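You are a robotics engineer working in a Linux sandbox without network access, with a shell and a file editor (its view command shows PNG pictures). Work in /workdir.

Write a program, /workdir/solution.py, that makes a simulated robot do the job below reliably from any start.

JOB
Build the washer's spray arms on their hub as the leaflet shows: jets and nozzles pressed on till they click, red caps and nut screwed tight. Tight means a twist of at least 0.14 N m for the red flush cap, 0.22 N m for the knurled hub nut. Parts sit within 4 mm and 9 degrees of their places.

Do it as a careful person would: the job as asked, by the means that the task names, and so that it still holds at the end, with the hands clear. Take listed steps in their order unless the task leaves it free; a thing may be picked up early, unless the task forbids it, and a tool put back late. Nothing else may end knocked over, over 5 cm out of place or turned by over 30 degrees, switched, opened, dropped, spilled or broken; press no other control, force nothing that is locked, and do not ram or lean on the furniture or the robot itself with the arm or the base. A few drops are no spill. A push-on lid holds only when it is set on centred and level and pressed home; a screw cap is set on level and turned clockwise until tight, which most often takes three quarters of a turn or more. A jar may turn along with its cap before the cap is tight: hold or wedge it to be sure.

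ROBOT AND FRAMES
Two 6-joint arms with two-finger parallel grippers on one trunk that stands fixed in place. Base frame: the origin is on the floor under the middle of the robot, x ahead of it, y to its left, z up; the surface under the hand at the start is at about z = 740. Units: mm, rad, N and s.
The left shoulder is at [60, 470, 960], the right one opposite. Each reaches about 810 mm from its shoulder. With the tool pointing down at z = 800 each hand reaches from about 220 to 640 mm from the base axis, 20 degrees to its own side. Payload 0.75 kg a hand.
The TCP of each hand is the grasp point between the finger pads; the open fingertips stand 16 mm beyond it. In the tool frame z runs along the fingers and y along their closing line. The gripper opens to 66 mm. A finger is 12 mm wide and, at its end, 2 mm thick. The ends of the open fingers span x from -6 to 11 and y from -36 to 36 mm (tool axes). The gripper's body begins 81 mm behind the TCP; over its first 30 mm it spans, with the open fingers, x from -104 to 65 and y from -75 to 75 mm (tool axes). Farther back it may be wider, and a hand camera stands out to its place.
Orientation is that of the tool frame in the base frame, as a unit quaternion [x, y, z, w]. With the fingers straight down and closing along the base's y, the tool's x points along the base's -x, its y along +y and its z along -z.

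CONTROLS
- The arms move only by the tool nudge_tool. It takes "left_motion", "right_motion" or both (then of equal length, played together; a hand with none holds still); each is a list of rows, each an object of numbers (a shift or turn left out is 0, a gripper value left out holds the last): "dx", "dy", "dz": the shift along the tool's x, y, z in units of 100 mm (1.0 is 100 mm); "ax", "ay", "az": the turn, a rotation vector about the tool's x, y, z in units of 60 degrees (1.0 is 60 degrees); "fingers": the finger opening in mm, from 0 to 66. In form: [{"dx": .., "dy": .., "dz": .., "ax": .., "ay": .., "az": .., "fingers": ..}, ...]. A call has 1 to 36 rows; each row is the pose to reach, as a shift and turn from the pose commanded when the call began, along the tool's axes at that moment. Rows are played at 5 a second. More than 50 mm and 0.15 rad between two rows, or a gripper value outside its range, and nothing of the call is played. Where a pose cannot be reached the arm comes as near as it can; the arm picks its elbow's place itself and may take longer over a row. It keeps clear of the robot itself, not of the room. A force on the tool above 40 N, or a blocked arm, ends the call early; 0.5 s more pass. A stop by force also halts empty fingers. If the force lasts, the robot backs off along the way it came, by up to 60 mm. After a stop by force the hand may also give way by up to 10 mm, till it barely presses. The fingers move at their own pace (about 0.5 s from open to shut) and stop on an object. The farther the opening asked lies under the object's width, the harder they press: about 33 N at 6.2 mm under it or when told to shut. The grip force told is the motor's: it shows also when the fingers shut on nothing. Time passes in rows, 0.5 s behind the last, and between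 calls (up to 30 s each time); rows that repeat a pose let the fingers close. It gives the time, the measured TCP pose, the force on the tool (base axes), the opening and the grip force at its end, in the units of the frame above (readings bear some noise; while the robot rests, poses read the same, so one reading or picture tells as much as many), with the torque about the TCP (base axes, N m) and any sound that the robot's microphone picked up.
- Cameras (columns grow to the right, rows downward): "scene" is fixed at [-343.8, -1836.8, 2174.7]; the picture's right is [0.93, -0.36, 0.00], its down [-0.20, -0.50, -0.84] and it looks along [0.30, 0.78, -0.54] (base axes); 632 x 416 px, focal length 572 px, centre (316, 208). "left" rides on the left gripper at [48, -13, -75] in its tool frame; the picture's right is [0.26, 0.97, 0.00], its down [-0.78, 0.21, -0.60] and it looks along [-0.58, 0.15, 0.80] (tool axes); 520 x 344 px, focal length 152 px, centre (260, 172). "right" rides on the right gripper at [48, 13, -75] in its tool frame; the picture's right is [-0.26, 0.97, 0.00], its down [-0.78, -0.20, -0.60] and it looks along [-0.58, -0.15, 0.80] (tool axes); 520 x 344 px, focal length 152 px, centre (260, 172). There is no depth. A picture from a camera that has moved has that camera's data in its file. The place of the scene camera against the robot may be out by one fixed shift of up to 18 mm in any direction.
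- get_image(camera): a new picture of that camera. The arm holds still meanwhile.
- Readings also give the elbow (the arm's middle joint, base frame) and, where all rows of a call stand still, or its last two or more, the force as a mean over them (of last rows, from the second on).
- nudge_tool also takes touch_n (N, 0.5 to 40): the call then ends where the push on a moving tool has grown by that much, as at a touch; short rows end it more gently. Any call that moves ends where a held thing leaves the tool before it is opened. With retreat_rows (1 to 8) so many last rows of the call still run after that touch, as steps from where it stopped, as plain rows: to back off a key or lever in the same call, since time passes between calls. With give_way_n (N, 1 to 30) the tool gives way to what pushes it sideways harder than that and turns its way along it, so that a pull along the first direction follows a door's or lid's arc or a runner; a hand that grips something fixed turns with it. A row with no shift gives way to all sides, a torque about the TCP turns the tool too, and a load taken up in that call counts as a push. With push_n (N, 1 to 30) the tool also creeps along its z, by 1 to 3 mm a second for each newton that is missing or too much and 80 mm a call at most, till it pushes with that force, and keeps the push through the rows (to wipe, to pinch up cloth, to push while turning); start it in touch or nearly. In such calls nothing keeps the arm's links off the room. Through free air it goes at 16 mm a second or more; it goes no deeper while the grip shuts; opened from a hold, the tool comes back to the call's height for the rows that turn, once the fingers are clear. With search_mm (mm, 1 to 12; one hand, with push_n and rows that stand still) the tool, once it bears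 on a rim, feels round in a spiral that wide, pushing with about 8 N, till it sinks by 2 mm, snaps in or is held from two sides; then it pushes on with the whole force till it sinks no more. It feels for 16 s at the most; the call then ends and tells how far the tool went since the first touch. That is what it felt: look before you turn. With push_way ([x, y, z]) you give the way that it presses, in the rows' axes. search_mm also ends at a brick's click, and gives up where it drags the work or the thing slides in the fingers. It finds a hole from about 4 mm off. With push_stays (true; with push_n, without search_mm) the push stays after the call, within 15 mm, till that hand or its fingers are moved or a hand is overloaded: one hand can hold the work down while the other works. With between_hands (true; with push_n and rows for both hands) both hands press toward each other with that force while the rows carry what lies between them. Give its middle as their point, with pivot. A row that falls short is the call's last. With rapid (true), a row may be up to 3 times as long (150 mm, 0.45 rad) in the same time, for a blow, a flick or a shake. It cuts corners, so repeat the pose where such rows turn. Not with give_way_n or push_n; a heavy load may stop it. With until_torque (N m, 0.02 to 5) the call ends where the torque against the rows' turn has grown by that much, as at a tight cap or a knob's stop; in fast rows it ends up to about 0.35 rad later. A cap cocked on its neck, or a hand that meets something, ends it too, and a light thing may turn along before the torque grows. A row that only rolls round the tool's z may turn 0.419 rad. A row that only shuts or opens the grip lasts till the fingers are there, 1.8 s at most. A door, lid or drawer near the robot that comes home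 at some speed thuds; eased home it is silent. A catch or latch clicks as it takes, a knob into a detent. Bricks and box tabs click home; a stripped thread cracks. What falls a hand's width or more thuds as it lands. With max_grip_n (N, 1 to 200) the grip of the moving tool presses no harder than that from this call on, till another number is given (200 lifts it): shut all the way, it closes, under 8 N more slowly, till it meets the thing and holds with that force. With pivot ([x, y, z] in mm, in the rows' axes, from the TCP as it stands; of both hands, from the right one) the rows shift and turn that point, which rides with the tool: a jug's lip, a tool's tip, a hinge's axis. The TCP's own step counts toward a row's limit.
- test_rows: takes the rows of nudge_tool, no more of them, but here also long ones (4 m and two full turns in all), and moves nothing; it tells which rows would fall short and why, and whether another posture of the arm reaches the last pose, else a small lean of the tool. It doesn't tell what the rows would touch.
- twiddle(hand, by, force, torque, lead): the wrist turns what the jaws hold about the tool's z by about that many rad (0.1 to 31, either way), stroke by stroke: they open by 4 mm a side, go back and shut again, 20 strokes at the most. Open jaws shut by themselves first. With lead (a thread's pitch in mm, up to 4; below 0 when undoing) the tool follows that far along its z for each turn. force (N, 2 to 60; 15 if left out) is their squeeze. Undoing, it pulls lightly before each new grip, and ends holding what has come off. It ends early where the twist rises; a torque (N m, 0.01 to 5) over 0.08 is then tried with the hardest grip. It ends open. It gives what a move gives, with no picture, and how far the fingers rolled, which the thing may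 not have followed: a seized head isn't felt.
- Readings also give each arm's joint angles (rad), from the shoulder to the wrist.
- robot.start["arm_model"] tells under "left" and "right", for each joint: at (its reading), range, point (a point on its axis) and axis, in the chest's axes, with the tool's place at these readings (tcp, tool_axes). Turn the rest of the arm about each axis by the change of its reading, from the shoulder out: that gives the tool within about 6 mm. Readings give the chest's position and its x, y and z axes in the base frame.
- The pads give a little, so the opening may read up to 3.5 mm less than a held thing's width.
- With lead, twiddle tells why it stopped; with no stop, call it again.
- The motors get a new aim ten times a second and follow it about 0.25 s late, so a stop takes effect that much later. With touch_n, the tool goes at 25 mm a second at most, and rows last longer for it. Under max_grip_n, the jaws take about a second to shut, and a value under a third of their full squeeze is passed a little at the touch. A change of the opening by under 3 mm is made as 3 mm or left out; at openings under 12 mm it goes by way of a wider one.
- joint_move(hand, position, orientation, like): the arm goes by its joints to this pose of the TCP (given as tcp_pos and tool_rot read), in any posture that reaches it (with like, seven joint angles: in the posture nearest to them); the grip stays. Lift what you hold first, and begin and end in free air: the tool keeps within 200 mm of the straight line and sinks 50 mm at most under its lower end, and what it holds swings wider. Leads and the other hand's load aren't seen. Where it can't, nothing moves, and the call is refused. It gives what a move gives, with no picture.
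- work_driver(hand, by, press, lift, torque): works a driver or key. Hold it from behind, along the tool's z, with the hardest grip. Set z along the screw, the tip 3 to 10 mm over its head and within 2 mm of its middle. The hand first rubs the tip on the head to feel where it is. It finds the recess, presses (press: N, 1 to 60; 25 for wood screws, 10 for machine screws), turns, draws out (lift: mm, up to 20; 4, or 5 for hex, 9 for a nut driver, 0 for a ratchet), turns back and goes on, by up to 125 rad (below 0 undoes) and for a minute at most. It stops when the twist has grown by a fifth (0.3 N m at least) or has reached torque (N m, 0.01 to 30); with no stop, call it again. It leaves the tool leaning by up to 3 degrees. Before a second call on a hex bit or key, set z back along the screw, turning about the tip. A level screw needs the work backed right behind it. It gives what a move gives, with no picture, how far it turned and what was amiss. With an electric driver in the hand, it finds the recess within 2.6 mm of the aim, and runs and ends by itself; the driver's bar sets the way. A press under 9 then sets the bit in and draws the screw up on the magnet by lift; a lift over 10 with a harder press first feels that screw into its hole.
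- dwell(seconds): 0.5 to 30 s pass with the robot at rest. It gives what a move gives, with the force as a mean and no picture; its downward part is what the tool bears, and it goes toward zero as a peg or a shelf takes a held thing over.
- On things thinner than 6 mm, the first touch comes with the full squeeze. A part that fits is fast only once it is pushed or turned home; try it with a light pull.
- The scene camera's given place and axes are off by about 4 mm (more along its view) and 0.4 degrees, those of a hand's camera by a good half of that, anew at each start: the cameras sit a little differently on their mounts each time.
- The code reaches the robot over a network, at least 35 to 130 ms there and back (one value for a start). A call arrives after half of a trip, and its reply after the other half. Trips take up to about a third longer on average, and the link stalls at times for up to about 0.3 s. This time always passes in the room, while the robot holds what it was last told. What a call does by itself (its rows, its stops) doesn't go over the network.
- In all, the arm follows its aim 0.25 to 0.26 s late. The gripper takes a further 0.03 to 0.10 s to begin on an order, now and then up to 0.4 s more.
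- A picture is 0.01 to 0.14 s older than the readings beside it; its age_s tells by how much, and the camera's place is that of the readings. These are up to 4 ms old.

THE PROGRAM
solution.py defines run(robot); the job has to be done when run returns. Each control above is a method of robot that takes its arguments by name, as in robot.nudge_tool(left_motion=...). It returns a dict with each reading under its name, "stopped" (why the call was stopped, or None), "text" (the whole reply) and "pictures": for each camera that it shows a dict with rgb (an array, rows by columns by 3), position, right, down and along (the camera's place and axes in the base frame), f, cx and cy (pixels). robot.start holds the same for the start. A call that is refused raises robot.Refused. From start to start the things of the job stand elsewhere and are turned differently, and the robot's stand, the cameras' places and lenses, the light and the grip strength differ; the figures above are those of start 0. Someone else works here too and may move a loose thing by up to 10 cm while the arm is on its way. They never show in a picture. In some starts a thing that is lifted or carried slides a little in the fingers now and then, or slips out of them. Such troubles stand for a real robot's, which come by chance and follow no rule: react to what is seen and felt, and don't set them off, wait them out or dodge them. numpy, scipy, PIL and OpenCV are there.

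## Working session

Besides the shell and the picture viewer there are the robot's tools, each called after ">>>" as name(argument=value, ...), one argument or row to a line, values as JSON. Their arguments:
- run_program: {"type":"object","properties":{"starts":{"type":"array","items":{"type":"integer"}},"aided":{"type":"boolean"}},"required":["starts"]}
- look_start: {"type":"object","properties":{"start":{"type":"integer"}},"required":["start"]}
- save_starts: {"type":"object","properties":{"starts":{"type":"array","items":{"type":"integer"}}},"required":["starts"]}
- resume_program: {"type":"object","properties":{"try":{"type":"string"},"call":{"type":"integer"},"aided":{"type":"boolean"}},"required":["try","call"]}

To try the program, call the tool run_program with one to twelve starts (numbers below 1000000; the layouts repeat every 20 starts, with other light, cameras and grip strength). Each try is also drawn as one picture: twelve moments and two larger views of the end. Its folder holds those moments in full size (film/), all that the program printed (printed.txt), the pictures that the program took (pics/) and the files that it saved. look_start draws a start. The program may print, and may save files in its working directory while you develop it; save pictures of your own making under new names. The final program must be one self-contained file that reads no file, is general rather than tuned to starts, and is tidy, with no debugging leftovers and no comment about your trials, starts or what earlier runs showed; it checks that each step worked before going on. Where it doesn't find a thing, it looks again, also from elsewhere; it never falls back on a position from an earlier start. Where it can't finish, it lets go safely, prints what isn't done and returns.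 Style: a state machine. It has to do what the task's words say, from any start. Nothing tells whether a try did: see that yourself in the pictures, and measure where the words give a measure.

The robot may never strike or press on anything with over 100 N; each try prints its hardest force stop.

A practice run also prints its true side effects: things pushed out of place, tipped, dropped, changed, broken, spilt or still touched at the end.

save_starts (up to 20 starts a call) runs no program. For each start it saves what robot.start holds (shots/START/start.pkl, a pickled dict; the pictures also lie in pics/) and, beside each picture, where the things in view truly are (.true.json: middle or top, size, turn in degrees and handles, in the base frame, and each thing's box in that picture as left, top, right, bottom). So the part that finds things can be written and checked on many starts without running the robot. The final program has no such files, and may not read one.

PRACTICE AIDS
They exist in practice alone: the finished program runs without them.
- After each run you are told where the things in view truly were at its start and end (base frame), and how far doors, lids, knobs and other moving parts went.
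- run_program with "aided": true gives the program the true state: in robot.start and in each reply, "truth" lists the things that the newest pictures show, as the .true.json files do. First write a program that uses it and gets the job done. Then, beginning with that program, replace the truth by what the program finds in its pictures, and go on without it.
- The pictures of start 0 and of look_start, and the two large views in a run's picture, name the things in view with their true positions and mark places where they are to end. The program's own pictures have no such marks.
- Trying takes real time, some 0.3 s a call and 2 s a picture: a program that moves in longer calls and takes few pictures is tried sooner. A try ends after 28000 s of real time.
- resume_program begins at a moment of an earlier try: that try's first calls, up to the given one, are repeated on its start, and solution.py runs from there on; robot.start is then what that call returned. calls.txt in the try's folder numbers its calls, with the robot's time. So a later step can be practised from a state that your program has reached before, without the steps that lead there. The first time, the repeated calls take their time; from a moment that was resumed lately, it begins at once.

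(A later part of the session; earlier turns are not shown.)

View /workdir/v/pv.png

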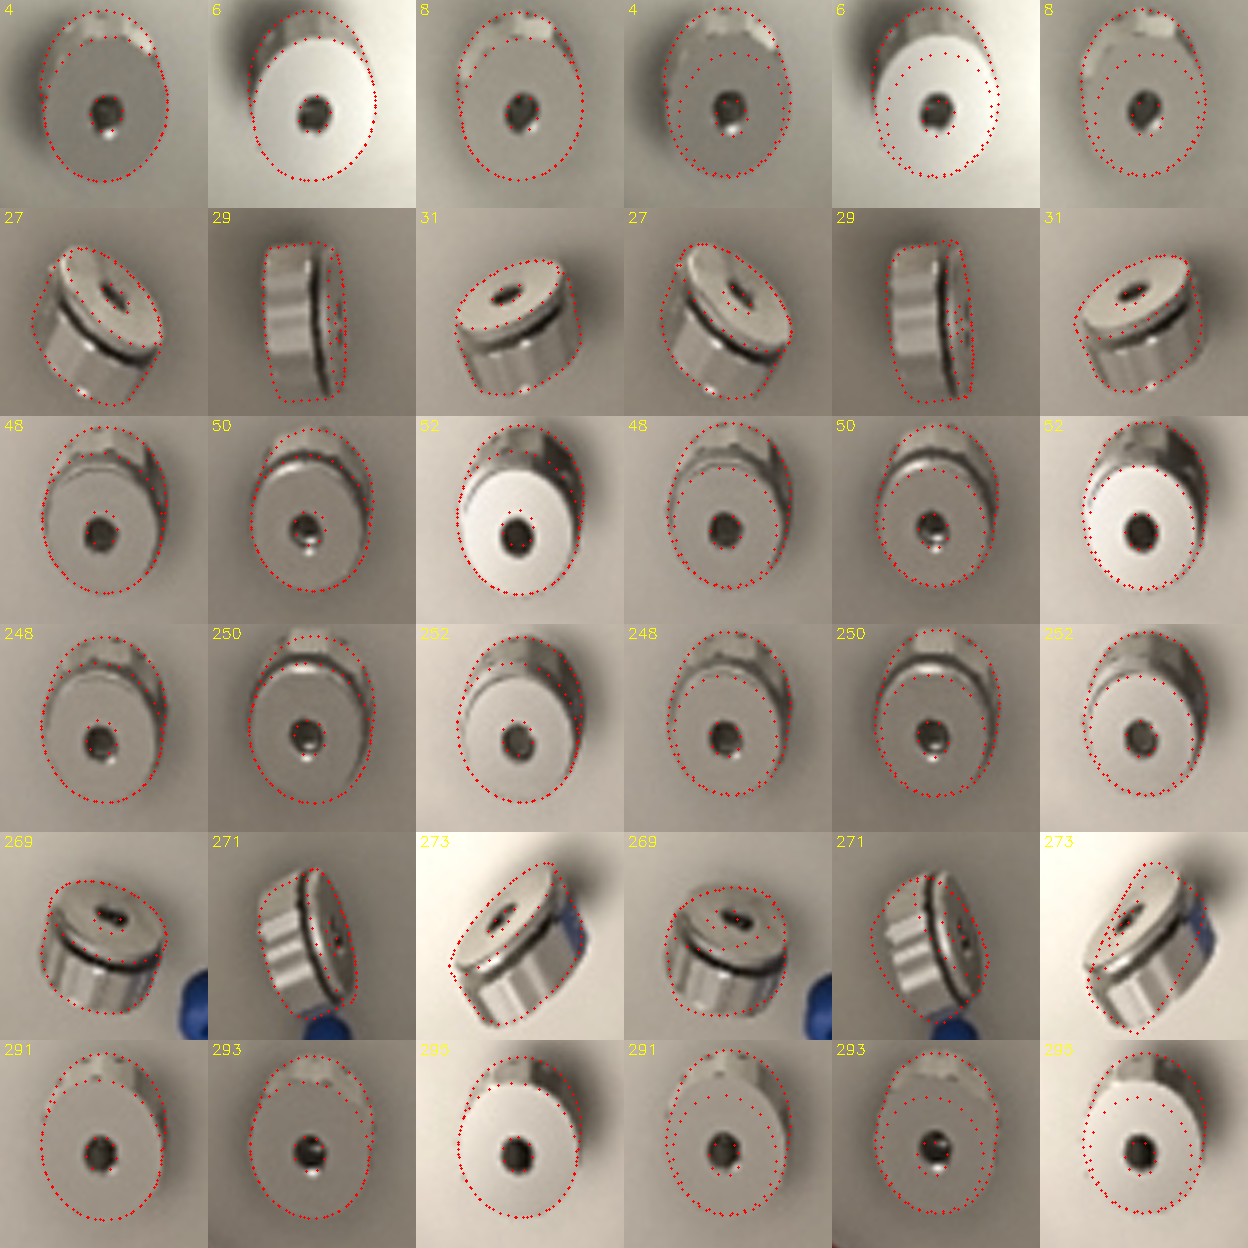

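```bash
cd /workdir && ls && wc -l src/* && cat mk.sh && cat pos.py && cat src/e_survey.py
```

```text
ba.py
ba2.py
cal1.py
cal2.py
ck.py
dv.py
e1.py
e2.py
e3.py
e4.py
ed.py
ev.py
ev2.py
fake.py
feas.py
fing.py
geo.py
ins.py
jb.py
kin.py
kp.py
lay.py
ld.py
ld2.py
lib0.py
lib1.py
lv.py
mk.sh
mkcases.py
mkres.py
mont.py
nl.py
nutcases.py
nutfit.py
old
orth.py
pics
pos.py
pr.py
pr28.py
proud.py
pv.py
runs
rv.py
servo.py
short.py
shots
sj.py
sj2.py
sl.py
slips.py
so.py
solution.py
src
st.py
start0
sv2.py
t1.py
t2.py
tb.py
tb2.py
tilts.py
tp.py
tplan.py
tr.py
tt.py
tv.py
tv2.py
tv3.py
v
vis0.py
yw.py
   125 src/a_kin.py
   205 src/b_hand.py
   186 src/c_parts.py
   267 src/d_view.py
   197 src/e_survey.py
   164 src/f_plan.py
   790 src/g_job.py
    13 src/t_noise.py
    10 src/t_survey.py
    59 src/x_rec.py
  2016 total
#!/bin/sh
cd /workdir
cat src/a_kin.py src/b_hand.py src/c_parts.py src/d_view.py src/e_survey.py src/f_plan.py src/g_job.py > solution.py
[ "$1" = final ] || cat src/x_rec.py >> solution.py
python3 -c "import ast;ast.parse(open('solution.py').read())" && wc -l solution.py
from rv import *
def cases(run,start,name=None):
    L,N=load(run,start)
    for j,t,k in N:
        if t=='>examine': k0=k
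        if t in('<examine','!examine') and (not name or name in k['part'][0]):
            calls=[c for c in range(j+1) if L[c][0]=='get_image'][-3:]
            tr=[x for c in calls for x in L[c][2].get('truth',[]) if k['part'][0].split()[-1] in x['name'] and np.linalg.norm(np.array(x['centre'][:2])-k['part'][1][:2])<30]
            yield j,[rebuild(L,N,c) for c in calls],thing(k0['part']),tr[0]['tilt'] if tr else None
def tries(views,kind,p):
    out=[]
    for quarters, yaw in [(0, 0), (2, 0)] + [(1, e * math.pi / 4) for e in range(8)]:
        seen = Thing(kind.drawn_as(kind.all_round), p)
        seen.R = rot_z(yaw) @ rot_y(quarters * math.pi / 2)
        seen.p = np.r_[p[:2], TABLE + kind.middle_height(quarters)] - seen.R[:, 2] * kind.height / 2
        for view in views:
            view.wobble = np.zeros(6); view.place()
        snap(views[:1], seen, 8)
        adjust(views, [seen], (4, 3, 2, 1.5), [spread(4, 0.7, 0.4 if quarters == 1 else 1e-5)], wobbles_of(views))
        seen.w=[v.wobble.copy() for v in views]
        out.append(seen)
    return out
def setw(views,t):
    for v,w in zip(views,t.w): v.wobble=w; v.place()
if __name__=='__main__':
    ims=[]
    for j,views,part,tilt in cases(42,39,'nut'):
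        T=tries(views,NUT,part.p)
        print(j,tilt,np.array([t.match for t in T]))
        for t in T[:2] if tilt!=90 else sorted(T[2:],key=lambda t:-t.match)[:1]+[max([u for u in T[2:] if u.R[:,2]@max(T[2:],key=lambda t:t.match).R[:,2]<0],key=lambda t:t.match)]:
            setw(views,t)
            ims+=[draw(v,[t],t.footing+[0,0,10],half=26,z=4) for v in views]
    sheet(ims,6)


# ---------------------------------------------------------------- finding things

def find_plate(view):
    """Where one picture puts the hub's black plate: a dark square on a light ground."""
    xs, ys = np.arange(280, 700, 3.0), np.arange(-400, 400, 3.0)
    image, sharpness = view.ground(TABLE + 5, xs, ys)
    seen = (sharpness > 0.2).astype("f4")
    dark = (image.mean(2) < 0.45) * seen
    x, y = np.meshgrid(*[np.arange(-78, 79, 3.0)] * 2)
    square = np.maximum(abs(x), abs(y))
    shares, covers = [], []
    for zone in ((square < 51) & (np.hypot(x, y) > 40), square > 63):
        dark_part, cover = (cv2.filter2D(a, -1, zone.astype("f4") / zone.sum(), borderType=cv2.BORDER_CONSTANT)
                            for a in (dark, seen))
        shares.append(dark_part / (cover + 0.03))
        covers.append(cover)
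    score = (shares[0] - 1.5 * shares[1]) * (np.minimum(*covers) > 0.6)
    row, column = np.unravel_index(np.argmax(score), score.shape)
    return np.array([xs[column], ys[row], TABLE]) if score[row, column] > 0.45 else None


def clusters(points, radius):
    """Middles of the groups among points, with their counts, the fullest first."""
    points, groups = np.array(points).reshape(-1, 3), []
    while len(points):
        near = np.linalg.norm(points[:, None] - points, axis=2) < radius
        group = near[np.argmax(near.sum(1))]
        groups.append((np.median(points[group], 0), group.sum()))
        points = points[~group]
    return groups


def on_bench(p, hub, astray=0.0):
    """Whether p is in the work area, or at most astray beyond it, and not on the leaflet."""
    x, y = (p - hub.p)[:2]
    return -235 < x < 290 + astray and abs(y) < 560 + astray / 2 and not (x > 265 + astray / 2 and abs(y) < 240 - astray)


def find_hub(views):
    """The hub's rough place, and where each picture that shows it puts it."""
    sightings = {view: p for view in views for p in [find_plate(view)] if p is not None}
    if not sightings:
        raise Setback("the hub was not found")
    hub = Thing(HUB, clusters(list(sightings.values()), 45)[0][0])
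    return hub, {view: p for view, p in sightings.items() if norm(p - hub.p) < 60}


def calibrate(hands, views):
    """Works out both arms' errors and the hub's place from pictures of the hub and the coloured parts."""
    hub, sightings = find_hub(views)
    close = list(sightings)
    if min(sum(view.hand is hand for view in close) for hand in hands) < 3:
        raise Setback("the hub was seen too seldom")
    loose = spread(20, 10, 0.04, 0.03)
    for view in close:
        view.wobble = np.r_[hub.p - sightings[view], 0, 0, 0]
        adjust([view], [hub], (6, 5, 4, 3, 2), [spread(1e-3, 1e-3)], [loose])
    for slack in (0.1, 0.01, 0.001):
        adjust(close, [hub], (4, 3), [spread(20, 1e-3, 0.03)], [WOBBLE + loose * slack] * len(close), hands)
    for view in views:
        view.place()
    for radius, reaches in ((20, (5, 4, 3)), (8, (3, 2, 2, 1.5))):
        parts = [Thing(kind, p) for kind in (JET, NOZZLE, CAP, SPACER)
                 for p, count in clusters([p for view in views for p in view.spots(kind, TABLE)], radius)
                 if count > 1 and on_bench(p, hub)]
        adjust(views, [hub] + parts, reaches, [spread(20, 1e-3, 0.03)] + [spread(10, 1e-3)] * len(parts), None, hands)
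    return hub


def find_outlines(views, kind, low, high, z=TABLE):
    """Places in a rectangle where the pictures agree on the outline of a part's top, best first."""
    cell = 3.0 if kind.long else 1.5
    margin = kind.length / 2 + 5
    xs, ys = (np.arange(a - margin, b + margin, cell) for a, b in zip(low, high))
    top = kind.pieces[0].top
    field, total = np.zeros((len(ys), len(xs)), complex), 0.02
    for view in views:
        image, sharpness = view.ground(z + top, xs, ys)
        slope = (cv2.Sobel(image, -1, 1, 0) + 1j * cv2.Sobel(image, -1, 0, 1)) ** 2
        direction = slope.mean(2)
        weight = cv2.erode(np.minimum(sharpness, 1.0), np.ones((3, 3))) ** 3
        field, total = field + weight * direction / (abs(direction) + 0.2 ** 2), total + weight
    field /= total
    walls = [piece for piece in kind.pieces if isinstance(piece, Wall) and abs(piece.top - top) < 1 and not piece.near_only]
    half = int(margin / cell)
    best, best_yaw = np.zeros(field.shape), np.zeros(field.shape)
    for yaw in np.arange(0, math.pi, rad(2)) if kind.long else [0.0]:
        kernel, turn = np.zeros((2 * half + 1,) * 2, complex), np.exp(1j * yaw)
        for wall in walls:
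            at = (wall.line @ [1, 1j]) * turn / cell + half * (1 + 1j)
            np.add.at(kernel, (np.round(at.imag).astype(int), np.round(at.real).astype(int)),
                      (wall.outward[:, :2] @ [1, 1j] * turn) ** 2)
        kernel /= abs(kernel).sum()
        score = sum(cv2.filter2D(part(field).astype("f4"), -1, part(kernel).astype("f4"), borderType=cv2.BORDER_CONSTANT)
                    for part in (np.real, np.imag))
        best_yaw, best = np.where(score > best, yaw, best_yaw), np.maximum(score, best)
    best = best[half:-half, half:-half]
    found = []
    while len(found) < 8 and best.max() > 0.15:
        row, column = np.unravel_index(np.argmax(best), best.shape)
        found.append(Thing(kind, (xs[column + half], ys[row + half], z), best_yaw[row + half, column + half]))
        found[-1].match = best.max()
        cv2.circle(best, (int(column), int(row)), int(kind.width * 0.75 / cell), 0, -1)
    return found


def sight(views, thing, level=4.0, height=0.7):
    """Fits a part to pictures taken near it, given how well its place is known; False if it is not there."""
    seen = Thing(thing.kind, thing.p, thing.yaw)
    snap(views[:1], seen, 2 * level, 0.05 * seen.kind.long)
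    adjust(views, [seen], (3, 2, 1.5), [spread(level, height, 0.05 if seen.kind.long else 1e-5)], wobbles_of(views))
    thing.match = seen.match
    if seen.match > 0.5:
        thing.p, thing.R = seen.p, seen.R
    return seen.match > 0.5


def find_on_axis(views, place, span):
    """A part that sits at its place or up to span above it; None if there is none."""
    tries = [Thing(place.kind, place.p + UP * height, place.yaw) for height in np.arange(0, span, 4.0)]
    for thing in tries:
        sight(views, thing, 2.5, 2)
    best = max(tries, key=lambda thing: thing.match)
    if place.kind in (NOZZLE, SPACER):
        fit_lean(views, best)
    return best if best.match > (0.75 if place.kind.colour else 0.55) else None


def fit_lean(views, thing):
    """Lets a round part lean as the pictures show it; a nozzle's orifice shows that best."""
    seen = Thing(thing.kind.drawn_as(thing.kind.all_round), thing.p)
    reaches = (3, 2, 1.5, 1.5) if thing.match > 0.75 else (6, 5, 4, 3, 2, 1.5)
    adjust(views, [seen], reaches, [spread(2.5, 1.5, tilt=0.2)], wobbles_of(views))
    thing.p, thing.R, thing.match = seen.p, seen.R, seen.match


def find_posture(views, kind, p):
    """A round part near p on the bench as pictures show it: upright, upside down or on its side; None if they do not."""
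    tries = []
    for quarters, yaw in [(0, 0), (2, 0)] + [(1, eighths * math.pi / 4) for eighths in range(8)]:
        seen = Thing(kind.drawn_as(kind.all_round), p)
        seen.R = rot_z(yaw) @ rot_y(quarters * math.pi / 2)
        seen.p = np.r_[p[:2], TABLE + kind.middle_height(quarters)] - seen.R[:, 2] * kind.height / 2
        for view in views:
            view.wobble = np.zeros(6)
            view.place()
        snap(views[:1], seen, 8)
        adjust(views, [seen], (4, 3, 2, 1.5), [spread(4, 0.7, 0.4 if quarters == 1 else 1e-5)], wobbles_of(views))
        tries.append(seen)
    best = max(tries, key=lambda seen: seen.match + 0.03 * seen.R[2, 2])
    return best if best.match > 0.5 else None


def wobbles_of(views):
    """The last picture is the measure, since the hand goes on from there."""
    return [WOBBLE * 0.5] * (len(views) - 1) + [WOBBLE * 0.02]


def measure_carrier(views, carrier, filled):
    """The hub, or an arm on it with some seats filled, as pictures taken from just above show it."""
    seen = Thing(carrier.kind.fitted_with(filled), carrier.p, carrier.yaw)
    if carrier.kind is HUB:
        adjust(views, [seen], (3, 2, 1.5), [spread(1.5, 0.8, 0.005)], wobbles_of(views))
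        return seen
    snap(views[:1], seen, 1.0, 0.09)
    adjust(views, [seen], (3, 2, 1.5), [spread(1.2, 0.8, 0.05, 0.004)], wobbles_of(views))
    if seen.match < 0.3:
        raise Setback(f"the {carrier.kind.name} is not seen on the hub")
    return seen


def take_stock(views, hub, known, wanted, astray=0.0):
    """Finds on the bench as many parts of each kind as wanted lists, apart from the known ones."""
    found = []
    low, high = hub.p[:2] + [-230, -550 - astray / 2], hub.p[:2] + [290 + astray, 550 + astray / 2]
    for kind in (WASH_ARM, RINSE_ARM, JET, NOZZLE, CAP, SPACER, RING, NUT):
        if kind not in wanted:
            continue
        if kind.colour:
            spots = [p for view in views for p in view.spots(kind, TABLE)]
            candidates = [Thing(kind, p) for p, _ in clusters(spots, 9)]
        else:
            candidates = find_outlines(views, kind, low, high)
        least = 0.55 if kind.long else 0.25
        taken = 0
        for thing in candidates:
            if taken == wanted.count(kind) or not on_bench(thing.p, hub, astray) or not (kind.colour or thing.match > least):
                continue
            if gaps(thing.p[None], blocks_of([hub] + [other for other in known + found if other.p[2] < TABLE + 5]))[0].min() < 4:
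                continue
            adjust(views, [thing], (3, 2, 1.5), [spread(4, 1e-3, 0.05 if kind.long else 1e-5)], [WOBBLE * 1e-3] * len(views))
            if thing.match > 0.5:
                found.append(thing)
                taken += 1
    return found
```

```bash
cd /workdir && cat src/c_parts.py src/d_view.py
```

```text
# ---------------------------------------------------------------- the parts (mm)

def circle(radius, x=0.0, y=0.0):
    a = np.linspace(0, 2 * math.pi, max(24, int(5 * radius)), endpoint=False)
    return np.c_[x + radius * np.cos(a), y + radius * np.sin(a)]


def outline(quarter):
    """Closed anticlockwise line, a point each mm, from its first quarter."""
    quarter = np.array(quarter, float)
    half = np.vstack([quarter, quarter[::-1] * [-1, 1]])
    corners = np.vstack([half, -half, half[:1]])
    run = np.r_[0, np.cumsum(np.linalg.norm(np.diff(corners, axis=0), axis=1))]
    at = np.arange(0, run[-1] - 0.5, 1.0)
    return np.c_[np.interp(at, run, corners[:, 0]), np.interp(at, run, corners[:, 1])]


def lathe(profile, x=0.0, z=0.0):
    return np.vstack([np.c_[c, np.full(len(c), z + h)] for r, h in profile for c in [circle(r, x)]])


# How the inside of an edge differs from its outside, as weights of red, green and blue.
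DARK, BLUISH, BRASS, ANY = (-0.33, -0.33, -0.33), (-2.0, 0.0, 1.8), (1.2, 0.5, -1.2), None
BLUE, RED, YELLOW, GREEN = (-1.0, 0.0, 0.6), (0.6, -1.0, 0.0), (0.45, 0.3, -1.0), (-0.7, 0.6, -0.3)


class Body:
    """A convex piece, seen by its silhouette."""

    def __init__(self, points, colour):
        self.points, self.colour, self.x = points, colour, round(points[:, 0].mean())

    def edges(self, view, p, R):
        points = self.points @ R.T + p
        pixels, depth = view.project(points)
        if depth.min() < 15:
            return np.zeros((0, 3)), np.zeros((0, 2))
        ring = cv2.convexHull(pixels.astype("f4"), returnPoints=False)[:, 0]
        ring = np.r_[ring, ring[0]]
        run = np.r_[0, np.cumsum(np.linalg.norm(np.diff(pixels[ring], axis=0), axis=1))]
        at = np.arange(1.0, run[-1], 2.0)
        side = np.searchsorted(run, at) - 1
        along = (pixels[ring[side + 1]] - pixels[ring[side]]) / np.diff(run)[side, None]
        return np.array([np.interp(at, run, c) for c in points[ring].T]).T, along[:, ::-1] * [1, -1]


class Wall:
    """An upright wall along a line: its foot shows where it faces the camera, else its top."""

    def __init__(self, line, foot, top, colour, near_only=False):
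        self.line, self.foot, self.top, self.colour = line, foot, top, colour
        self.near_only, self.x = near_only, round(line[:, 0].mean())
        along = np.roll(line, -1, 0) - np.roll(line, 1, 0)
        self.along = np.c_[along / np.linalg.norm(along, axis=1)[:, None], np.zeros(len(line))]
        self.outward = np.cross(self.along, UP)

    def edges(self, view, p, R):
        eye = R.T @ (view.position - p)
        facing = ((eye[:2] - self.line) * self.outward[:, :2]).sum(1) > 0
        points = np.c_[self.line, np.where(facing, self.foot, self.top)] @ R.T + p
        pixels, depth = view.project(points)
        along = view.project(points + self.along @ R.T)[0] - pixels
        length = np.linalg.norm(along, axis=1) + 1e-6
        spaced = np.diff(np.cumsum(length.clip(0, 2.5)) // 2.5, prepend=0) > 0
        keep = spaced & (depth > 15) & (eye[2] > self.top + 3) & (facing | (not self.near_only))
        return points[keep], (along[:, ::-1] * [-1, 1] / length[:, None])[keep]


class Face(Wall):
    """A circle on a round part's top, or with z at 0 on its underside; it shows when turned to the camera."""

    def __init__(self, radius, z, colour=DARK):
        super().__init__(circle(radius), z, z, colour)

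    def edges(self, view, p, R):
        return super().edges(view, p, R if self.top else R @ rot_x(math.pi))


class Kind:
    """What is known of one sort of part. Its frame is at the middle of its underside.
    pieces are what the cameras see of it upright, and all_round what they see of it whichever way up it is;
    blocks, as (x, half length, half width, rounding, top), are the room it takes."""

    def __init__(self, name, length, width, height, pieces, blocks=None, grip_height=5.0, colour=None, all_round=()):
        self.name, self.length, self.width, self.height = name, length, width, height
        self.pieces, self.grip_height, self.colour, self.all_round = pieces, grip_height, colour, all_round
        self.blocks = np.array(blocks or [(0, 0, 0, width / 2, height)], float)
        self.long = length > width
        self.jaws = min(66.0, width + 16.0)
        rim = pieces[0].line[::10] if self.long else circle(width / 2)[::int(width / 4)]
        self.underside = np.c_[rim, np.zeros(len(rim))]
        self.hull = np.vstack([self.underside, self.underside + UP * self.blocks[0, 4]])

    def middle_height(self, quarters):
        """How high its middle is over the bench when it has toppled by so many quarter turns."""
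        return (self.width if quarters % 2 else self.height) / 2

    def drawn_as(self, pieces):
        drawn = copy.copy(self)
        drawn.pieces = pieces
        return drawn

    def fitted_with(self, seats):
        """The looks of an arm that carries the parts of some seats in place of their pegs."""
        return self.drawn_as([piece for piece in self.pieces if piece.x not in [seat.offset for seat in seats]] + [
            Body(seat.kind.pieces[0].points + [seat.offset, 0, seat.height], seat.kind.colour) for seat in seats])


def coloured(name, profile, colour, faces=(), grip_height=5.0):
    width, body = 2 * max(r for r, _ in profile), Body(lathe(profile), colour)
    return Kind(name, width, width, profile[-1][1], [body], None, grip_height, colour, [body, *faces])


WASH_LINE = outline([(172, 0), (172, 7), (167, 14), (158, 17), (38, 20), (16, 26), (0, 26)])
RINSE_LINE = outline([(146, 0), (146, 4), (140, 9.5), (34, 10.5), (12, 21), (0, 21)])
JET_PEGS, CAP_STUDS, NOZZLE_PEGS = (50, -50, 95, -95), (152, -152), (130, 90, 50, -50, -90, -130)
SHAFT_TOP, STUD_TOP = 115.0, 129.0

HUB = Kind("hub", 110, 110, STUD_TOP, [Wall(outline([(55, 0), (55, 55), (0, 55)]), 0, 6, DARK)],
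           [(0, 55, 55, 0, 11), (0, 0, 0, 27, 30), (0, 6, 9, 0, SHAFT_TOP), (0, 0, 0, 4, STUD_TOP)])
JET = coloured("blue jet", [(9.4, 0), (9.4, 12), (7.3, 15.5), (3.5, 18)], BLUE)
NOZZLE = coloured("yellow nozzle", [(7.8, 0), (7.8, 11.5), (4, 17)], YELLOW, [Face(2, 16.5)])
CAP = coloured("red cap", [(13.4, 0), (13.4, 14.5), (12.4, 16)], RED)
SPACER = coloured("green spacer", [(17, 0), (17, 26)], GREEN, grip_height=8)
RING = Kind("white ring", 40, 40, 9, [Wall(circle(20), 0, 9, ANY), Wall(circle(11.5), 9, 9, ANY)], None, 2)
NUT = Kind("hub nut", 36, 36, 17,
           [Wall(circle(17.5), 3.5, 17, ANY), Wall(circle(17.5), 17, 17, ANY, near_only=True),
            *[Wall(circle(radius), 16.4, 16.4, DARK) for radius in (4.4, 4.5, 4.6)]],
           all_round=[Body(lathe([(15.5, 0), (17.5, 3.5), (17.5, 17)]), ANY), Face(17.5, 17, ANY), Face(15, 0, ANY),
                      Face(4.5, 16.4), Face(4.5, 0)])
WASH_ARM = Kind("wash arm", 344, 52, 33,
                [Wall(WASH_LINE, 0, 24, BLUISH), Wall(outline([(9.8, 0), (9.8, 6.8), (0, 6.8)]), 24, 24, ANY),
                 *[Wall(circle(2.5, x), 33, 33, DARK) for x in JET_PEGS]],
                [(0, 154, 0, 19, 24), (0, 14, 0, 26, 24), *[(x, 0, 0, 5.5, 33) for x in JET_PEGS + CAP_STUDS]], 6)
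RINSE_ARM = Kind("rinse arm", 292, 42, 24,
                 [Wall(RINSE_LINE, 0, 16, DARK),
                  *[Body(lathe([(4, 16), (4, 23), (3, 24)], x), BRASS) for x in NOZZLE_PEGS]],
                 [(0, 136, 0, 10.5, 16), (0, 6, 0, 21, 16), *[(x, 0, 0, 4, 24) for x in NOZZLE_PEGS]], 3)


class Thing:
    """One part, and where it is thought to be."""

    def __init__(self, kind, p, yaw=0.0):
        self.kind, self.p, self.R = kind, np.array(p, float), rot_z(yaw)
        self.match = 0.0

    @property
    def yaw(self):
        return math.atan2(self.R[1, 0], self.R[0, 0])

    @property
    def lean(self):
        return norm(self.R[:2, 2])

    @property
    def footing(self):
        """The place on the bench under its middle."""
        return np.r_[self.at([0, 0, self.kind.height / 2])[:2], TABLE]

    def at(self, points):
        return np.asarray(points, float) @ self.R.T + self.p

    def blocks(self):
        """Rows of x, y, the cosine and sine of the turn, half length, half width, rounding and top."""
        own, way = self.kind.blocks, np.array([math.cos(self.yaw), math.sin(self.yaw)])
        return np.c_[self.p[:2] + own[:, :1] * way, np.tile(way, (len(own), 1)), own[:, 1:4], self.p[2] + own[:, 4]]


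def gaps(points, blocks):
    """Level and upright distances from each point to each block, negative inside."""
    dx, dy = points[:, :1] - blocks[:, 0], points[:, 1:2] - blocks[:, 1]
    along = np.maximum(abs(dx * blocks[:, 2] + dy * blocks[:, 3]) - blocks[:, 4], 0)
    across = np.maximum(abs(dy * blocks[:, 2] - dx * blocks[:, 3]) - blocks[:, 5], 0)
    return np.hypot(along, across) - blocks[:, 6], points[:, 2:] - blocks[:, 7]


def blocks_of(things):
    return np.vstack([thing.blocks() for thing in things] + [[(1e4, 0, 1, 0, 0, 0, 0, 0)]])


def room_around(thing, others):
    """The level distance from a thing to the nearest of some others."""
    return gaps(thing.at(np.vstack([thing.kind.underside, [0, 0, 0]])), blocks_of(others))[0].min()


# ---------------------------------------------------------------- pictures

# A finger in the tool frame, y counted from its inner face: convex lumps, and edges with the span used.
FINGER_LUMPS = ([(8.6, 2.4, 16), (8.6, 0, 16), (-1, 0, 16), (21, 28, -44), (21, 0, -44), (-26, 5, -55), (-26, 28, -55)],
                [(x, y, z) for x, z in ((19, -38), (26, -45), (29, -52), (24, -62), (-20, -62)) for y in (0, 26)])
FINGER_EDGES = (((8.6, 2.45, 16), (15.94, 18.15, -20), 0.1, 0.8), ((6, 0, 16), (-0.88, 0, 16), 0.25, 0.75),
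                ((-0.88, 0, 16), (-21.17, 5.64, -40), 0.05, 0.8))
EDGE_SHRINK = 0.3       # pixels by which a light ground eats into a darker thing


class Camera:
    """The camera on a hand."""

    def __init__(self, hand):
        self.hand = hand
        picture = hand.robot.start["pictures"][hand.name]
        p, R = forward(hand.side, hand.q)
        self.mount, self.mount_axes = R.T @ (picture["position"] - p), R.T @ self.axes(picture)
        self.mount_error = np.zeros(3)
        self.white = np.full(3, 140.0)

    @staticmethod
    def axes(picture):
        left, _, right = np.linalg.svd(np.array([picture[k] for k in ("right", "down", "along")], float).T)
        return left @ right

    def shoot(self):
        return View(self, self.hand.robot.get_image(camera=self.hand.name)["pictures"][self.hand.name])

    def learn_white(self, views):
        """Takes the table's colour as neutral."""
        xs, ys = np.arange(320, 660, 8.0), np.arange(-400, 400, 8.0)
        colours = np.vstack([image[seen > 0] for view in views for image, seen in [view.ground(TABLE, xs, ys)]])
        colours = colours[colours.max(1) * self.white.max() < 245]
        self.white = self.white * np.median(colours / (colours[:, 1:2] + 0.01), 0) * np.median(colours[:, 1])

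    def learn_mount(self, views):
        """Finds from the fingers' edges how the camera truly sits against them."""
        for reach in (12, 8, 5, 3, 2):
            rows, misses = [], []
            for view in views:
                view.place()
                for sign, (a, b, begin, end) in itertools.product((1, -1), FINGER_EDGES):
                    points = view.on_finger(np.linspace(a, b, 2), sign)
                    ends, inside = view.project(points)[0], view.project(view.on_finger([(0, 3, -5)], sign))[0][0]
                    normal = (ends[1] - ends[0])[::-1] * [1, -1] / norm(ends[1] - ends[0])
                    normal *= np.sign(normal @ (ends[0] - inside))
                    count = max(3, int(norm(ends[1] - ends[0]) * (end - begin) / 4))
                    points = points[0] + np.linspace(begin, end, count)[:, None] * (points[1] - points[0])
                    normals = np.tile(normal, (count, 1))
                    offset, contrast = view.strongest(points, normals, DARK, reach)
                    rows.append((-view.gradient(points, normals) @ view.tool[1])[contrast > 0.12])
                    misses.append(offset[contrast > 0.12])
            J, miss = np.vstack(rows), np.concatenate(misses)
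            step = np.zeros(3)
            for _ in range(8):
                weight = 1 / (1 + ((miss - J @ step) / (reach / 4)) ** 2)
                step = np.linalg.solve(J.T @ (J * weight[:, None]) + np.eye(3), J.T @ (weight * miss))
            self.mount_error += step


class View:
    """One picture, with the place that it was taken from."""

    def __init__(self, camera, picture):
        self.camera, self.hand, self.opening = camera, camera.hand, camera.hand.opening
        R = camera.axes(picture) @ camera.mount_axes.T
        self.q = fit_angles(self.hand.side, self.hand.q, picture["position"] - R @ camera.mount, R, 300)
        self.focal, self.centre = float(picture["f"]), np.array([picture["cx"], picture["cy"]], float)
        self.rgb = cv2.GaussianBlur(picture["rgb"].astype("f4"), (0, 0), 0.6)
        self.wobble = np.zeros(6)
        self.place()
        self.mask_fingers()

    def place(self):
        """Puts the camera where the arm's known errors and this picture's own wobble say."""
        self.tool = p, R = self.hand.pose(self.q)
        R = R @ from_rotvec(self.hand.errors[15:])
        self.position = p + R @ (self.camera.mount + self.camera.mount_error) + self.wobble[:3]
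        self.axes = from_rotvec(self.wobble[3:]) @ R @ self.camera.mount_axes

    def by_errors(self):
        """How the camera shifts and turns with each of the arm's errors."""
        side, (p, R), foot = self.hand.side, self.tool, shoulder(self.hand.side)
        bent = self.q + joint_errors(side, self.q, self.hand.errors)
        joints = jacobian(side, bent, self.position - self.hand.errors[10:13])
        flat = np.eye(3)[:2]
        return np.hstack([joints, joints[:, 1:5] * gravity_torque(side, self.q)[1:5], np.eye(6)[:, :3],
                          np.hstack([np.cross(flat, self.position - foot), flat]).T,
                          np.hstack([np.cross(R.T, self.position - p), R.T]).T])

    def on_finger(self, points, sign):
        points = (np.array(points, float) + [0, self.opening / 2, 0]) * [1, sign, 1]
        return points @ self.tool[1].T + self.tool[0]

    def mask_fingers(self):
        self.hidden = np.zeros(self.rgb.shape[:2], "u1")
        self.hidden[int(self.centre[1] + 0.5 * self.focal):] = 1
        for sign, lump in itertools.product((1, -1), FINGER_LUMPS):
            self.mask(self.on_finger(lump, sign))
        self.hidden[:2] = self.hidden[:, :2] = self.hidden[:, -2:] = 1

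    def mask(self, points):
        hull = cv2.convexHull(self.project(points)[0].astype("i4"))
        cv2.fillConvexPoly(self.hidden, hull, 1)
        cv2.polylines(self.hidden, [hull], True, 1, 7)

    def project(self, points):
        local = (points - self.position) @ self.axes
        return local[..., :2] / np.maximum(local[..., 2:], 1.0) * self.focal + self.centre, local[..., 2]

    def at_height(self, pixel, z):
        ray = self.axes @ np.r_[(pixel - self.centre) / self.focal, 1]
        return self.position + ray * (z - self.position[2]) / min(ray[2], -1e-3)

    def shows(self, points):
        pixels, depth = self.project(points)
        column, row = np.clip(pixels, 0, np.array(self.hidden.shape[::-1]) - 1).astype(int).T
        return (self.hidden[row, column].T == 0) & (depth > 15)

    def sample(self, pixels):
        pixels = (pixels - 0.5).astype("f4")
        colours = cv2.remap(self.rgb, pixels[..., 0], pixels[..., 1], cv2.INTER_LINEAR, borderMode=cv2.BORDER_REPLICATE)
        return colours / self.camera.white.astype("f4")

    def ground(self, z, xs, ys):
        """The picture laid flat on a level plane (rows along y), and its pixels per mm there."""
        points = np.stack(np.broadcast_arrays(xs[None], ys[:, None], z), -1)
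        pixels, depth = self.project(points)
        sharpness = self.focal * np.sqrt(max(self.position[2] - z, 0) / np.maximum(depth, 15) ** 3)
        steep = self.position[2] - z > 0.4 * np.linalg.norm(points - self.position, axis=-1)
        return self.sample(pixels), sharpness * steep * self.shows(points)

    def gradient(self, points, normals):
        """Pixels that edge points move along their normals for each mm of shift."""
        local = (points - self.position) @ self.axes
        sideways = -(normals * local[:, :2]).sum(1) / local[:, 2]
        return np.c_[normals, sideways] * self.focal / local[:, 2:] @ self.axes.T

    def contrasts(self, points, normals, colour, reach):
        """Contrast across each edge point, at offsets of half a pixel out to reach."""
        steps = np.arange(-math.ceil(2 * reach) - 3, math.ceil(2 * reach) + 4) / 2
        across = self.project(points)[0][:, None] + steps[:, None] * normals[:, None]
        along = normals[:, None, ::-1] * [1, -1]
        profile = (self.sample(across - along) + self.sample(across) + self.sample(across + along)) / 3
        change = profile[:, :-4] - profile[:, 4:]
        if colour is ANY:
            return steps[2:-2], np.linalg.norm(change, axis=2) / 1.7
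        return steps[2:-2] + EDGE_SHRINK, change @ np.array(colour, "f4")

    def strongest(self, points, normals, colour, reach):
        """Offset and contrast of the likeliest edge near each edge point."""
        steps, contrast = self.contrasts(points, normals, colour, reach)
        before, middle, after = contrast[:, :-2], contrast[:, 1:-1], contrast[:, 2:]
        peaks = np.where((middle >= before) & (middle >= after), middle, 0)
        best = np.arange(len(points)), np.argmax(peaks * np.exp(-0.5 * (steps[1:-1] / reach) ** 2), 1)
        bend = np.minimum(before - 2 * middle + after, -1e-6)[best]
        return steps[1:-1][best[1]] + np.clip(0.25 * (before - after)[best] / bend, -0.5, 0.5), peaks[best]

    def edges(self, thing):
        """The visible edge points of a thing, piece by piece."""
        for piece in thing.kind.pieces:
            points, normals = piece.edges(self, thing.p, thing.R)
            visible = self.shows(points) & (np.linalg.norm(points - self.position, axis=1) < 480)
            if visible.sum() >= 3:
                yield points[visible], normals[visible], piece.colour

    def spots(self, kind, z):
        """Middles of the patches that have a part's colour and size, at its height over z."""
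        r, g, b = (self.rgb / self.camera.white.astype("f4")).transpose(2, 0, 1)
        total = r + g + b + 0.2
        coloured_as = {JET: (b - r > 0.16 * total) & (b > 1.25 * g), CAP: (r - g > 0.22 * total) & (g < 1.5 * b + 0.1),
                       NOZZLE: (g - b > 0.14 * total) & (r - g < 0.2 * total) & (r > 0.95 * g),
                       SPACER: (g - r > 0.12 * total) & (g > 1.15 * b)}[kind]
        _, _, sizes, middles = cv2.connectedComponentsWithStats(coloured_as.astype("u1"))
        found = []
        for size, middle in zip(sizes[1:], middles[1:]):
            p = self.at_height(middle + 0.5, z + kind.height / 2) - UP * kind.height / 2
            if size[4] < 10 or norm(p - self.position) > 520 or self.position[2] - z < 0.25 * norm(p - self.position):
                continue
            points = kind.pieces[0].points + p
            area = cv2.contourArea(cv2.convexHull(self.project(points)[0].astype("f4")))
            if 0.5 * area < size[4] < 1.6 * area and self.shows(points).mean() > 0.85:
                found.append(p)
        return found


# ---------------------------------------------------------------- fitting shapes to pictures

ERROR_SPREAD = np.r_[[0.012] * 3, [0.035] * 3, 0.001, 0.001, 0.006, 0.006, [5.0] * 3, [0.004] * 2, [0.004] * 3]
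FAINTEST_EDGE = 0.05
EDGE_SWELL = 0.3        # pixels by which all of a thing's edges may look too far in or out


def spread(level, height, yaw=1e-5, tilt=1e-5):
    """Covariance of a shift (mm) and a turn (rad)."""
    return np.diag(np.array([level, level, height, tilt, tilt, yaw]) ** 2.0)


WOBBLE = spread(0.5, 0.5, 0.003, 0.003)


def adjust(views, things, reaches, doubts, wobbles=None, hands=()):
    """Moves things, and corrects the hands given, till the drawn edges lie on the seen ones.
    doubts and wobbles are the prior covariances of the things and of the views."""
    priors = [np.diag(ERROR_SPREAD ** 2)] * len(hands) + list(doubts) + list(wobbles or [WOBBLE] * len(views))
    information = block_diag(*map(np.linalg.inv, priors))
    ends = np.cumsum([len(prior) for prior in priors])
    slot = dict(zip([*hands, *things, *views], np.split(np.arange(ends[-1]), ends[:-1])))
    x = np.concatenate([hand.errors for hand in hands] + [np.zeros(6 * len(things))] + [v.wobble for v in views])
    for reach in reaches:
        blocks, tally = [], {thing: np.zeros(2) for thing in things}
        for view in views:
            view.place()
            by_errors = view.by_errors() if view.hand in hands else None
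            for thing in things:
                pieces = [(points, normals, *view.strongest(points, normals, colour, reach))
                          for points, normals, colour in view.edges(thing)]
                if not pieces:
                    continue
                points, normals, offset, contrast = map(np.concatenate, zip(*pieces))
                tally[thing] += ((contrast > FAINTEST_EDGE) & (abs(offset) < 1.2)).sum(), len(offset)
                g = view.gradient(points, normals)
                by_view = -np.hstack([g, np.cross(points - view.position, g)])
                J, columns = [g, np.cross(points - thing.p, g), by_view], [slot[thing], slot[view]]
                if by_errors is not None:
                    J, columns = J + [by_view @ by_errors], columns + [slot[view.hand]]
                weight = (contrast > FAINTEST_EDGE) / (0.5 ** 2 + (0.05 / (contrast + 1e-6)) ** 2)
                blocks.append((np.hstack(J), np.concatenate(columns), offset, weight))
        step = np.zeros(len(x))
        for scale in (reach, reach / 2, reach / 3):
            H, b = information.copy(), -information @ x
            for J, columns, offset, weight in blocks:
                weight = weight / (1 + ((offset - J @ step[columns]) / scale) ** 2) ** 2
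                weighted = J.T * weight
                weighted -= np.outer(weighted.sum(1), weight) / (weight.sum() + EDGE_SWELL ** -2)
                H[np.ix_(columns, columns)] += weighted @ J
                b[columns] += weighted @ offset
            step = np.linalg.solve(H, b)
        x += step
        for hand in hands:
            hand.errors = x[slot[hand]]
        for thing in things:
            thing.p, thing.R = thing.p + step[slot[thing][:3]], from_rotvec(step[slot[thing][3:]]) @ thing.R
            thing.match = tally[thing][0] / max(tally[thing][1], 12)
        for view in views:
            view.wobble = x[slot[view]]
            view.place()


def snap(views, thing, distance, turn=0.0):
    """Shifts and turns a thing to where its edges have most contrast, trying all of a small range."""
    shifts = np.linspace(-distance, distance, 2 * min(int(distance / 0.7), 12) + 1)
    turns = np.linspace(-turn, turn, 2 * min(int(turn / 0.006), 16) + 1)
    tries = np.array(list(itertools.product(shifts, shifts, turns)))
    score = -0.2 * np.linalg.norm(tries / [distance, distance, turn + 1e-9], axis=1)
    for view in views:
        for points, normals, colour in view.edges(thing):
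            g = view.gradient(points, normals)
            offsets = np.c_[g[:, :2], np.cross(points - thing.p, g)[:, 2]] @ tries.T
            steps, contrast = view.contrasts(points, normals, colour, min(abs(offsets).max() + 1, 60))
            index = np.clip(np.round((offsets - steps[0]) * 2).astype(int), 0, len(steps) - 1)
            score += np.take_along_axis(np.tanh(contrast / 0.2), index, 1).sum(0)
    x, y, yaw = tries[np.argmax(score)]
    thing.p, thing.R = thing.p + [x, y, 0], rot_z(yaw) @ thing.R
```

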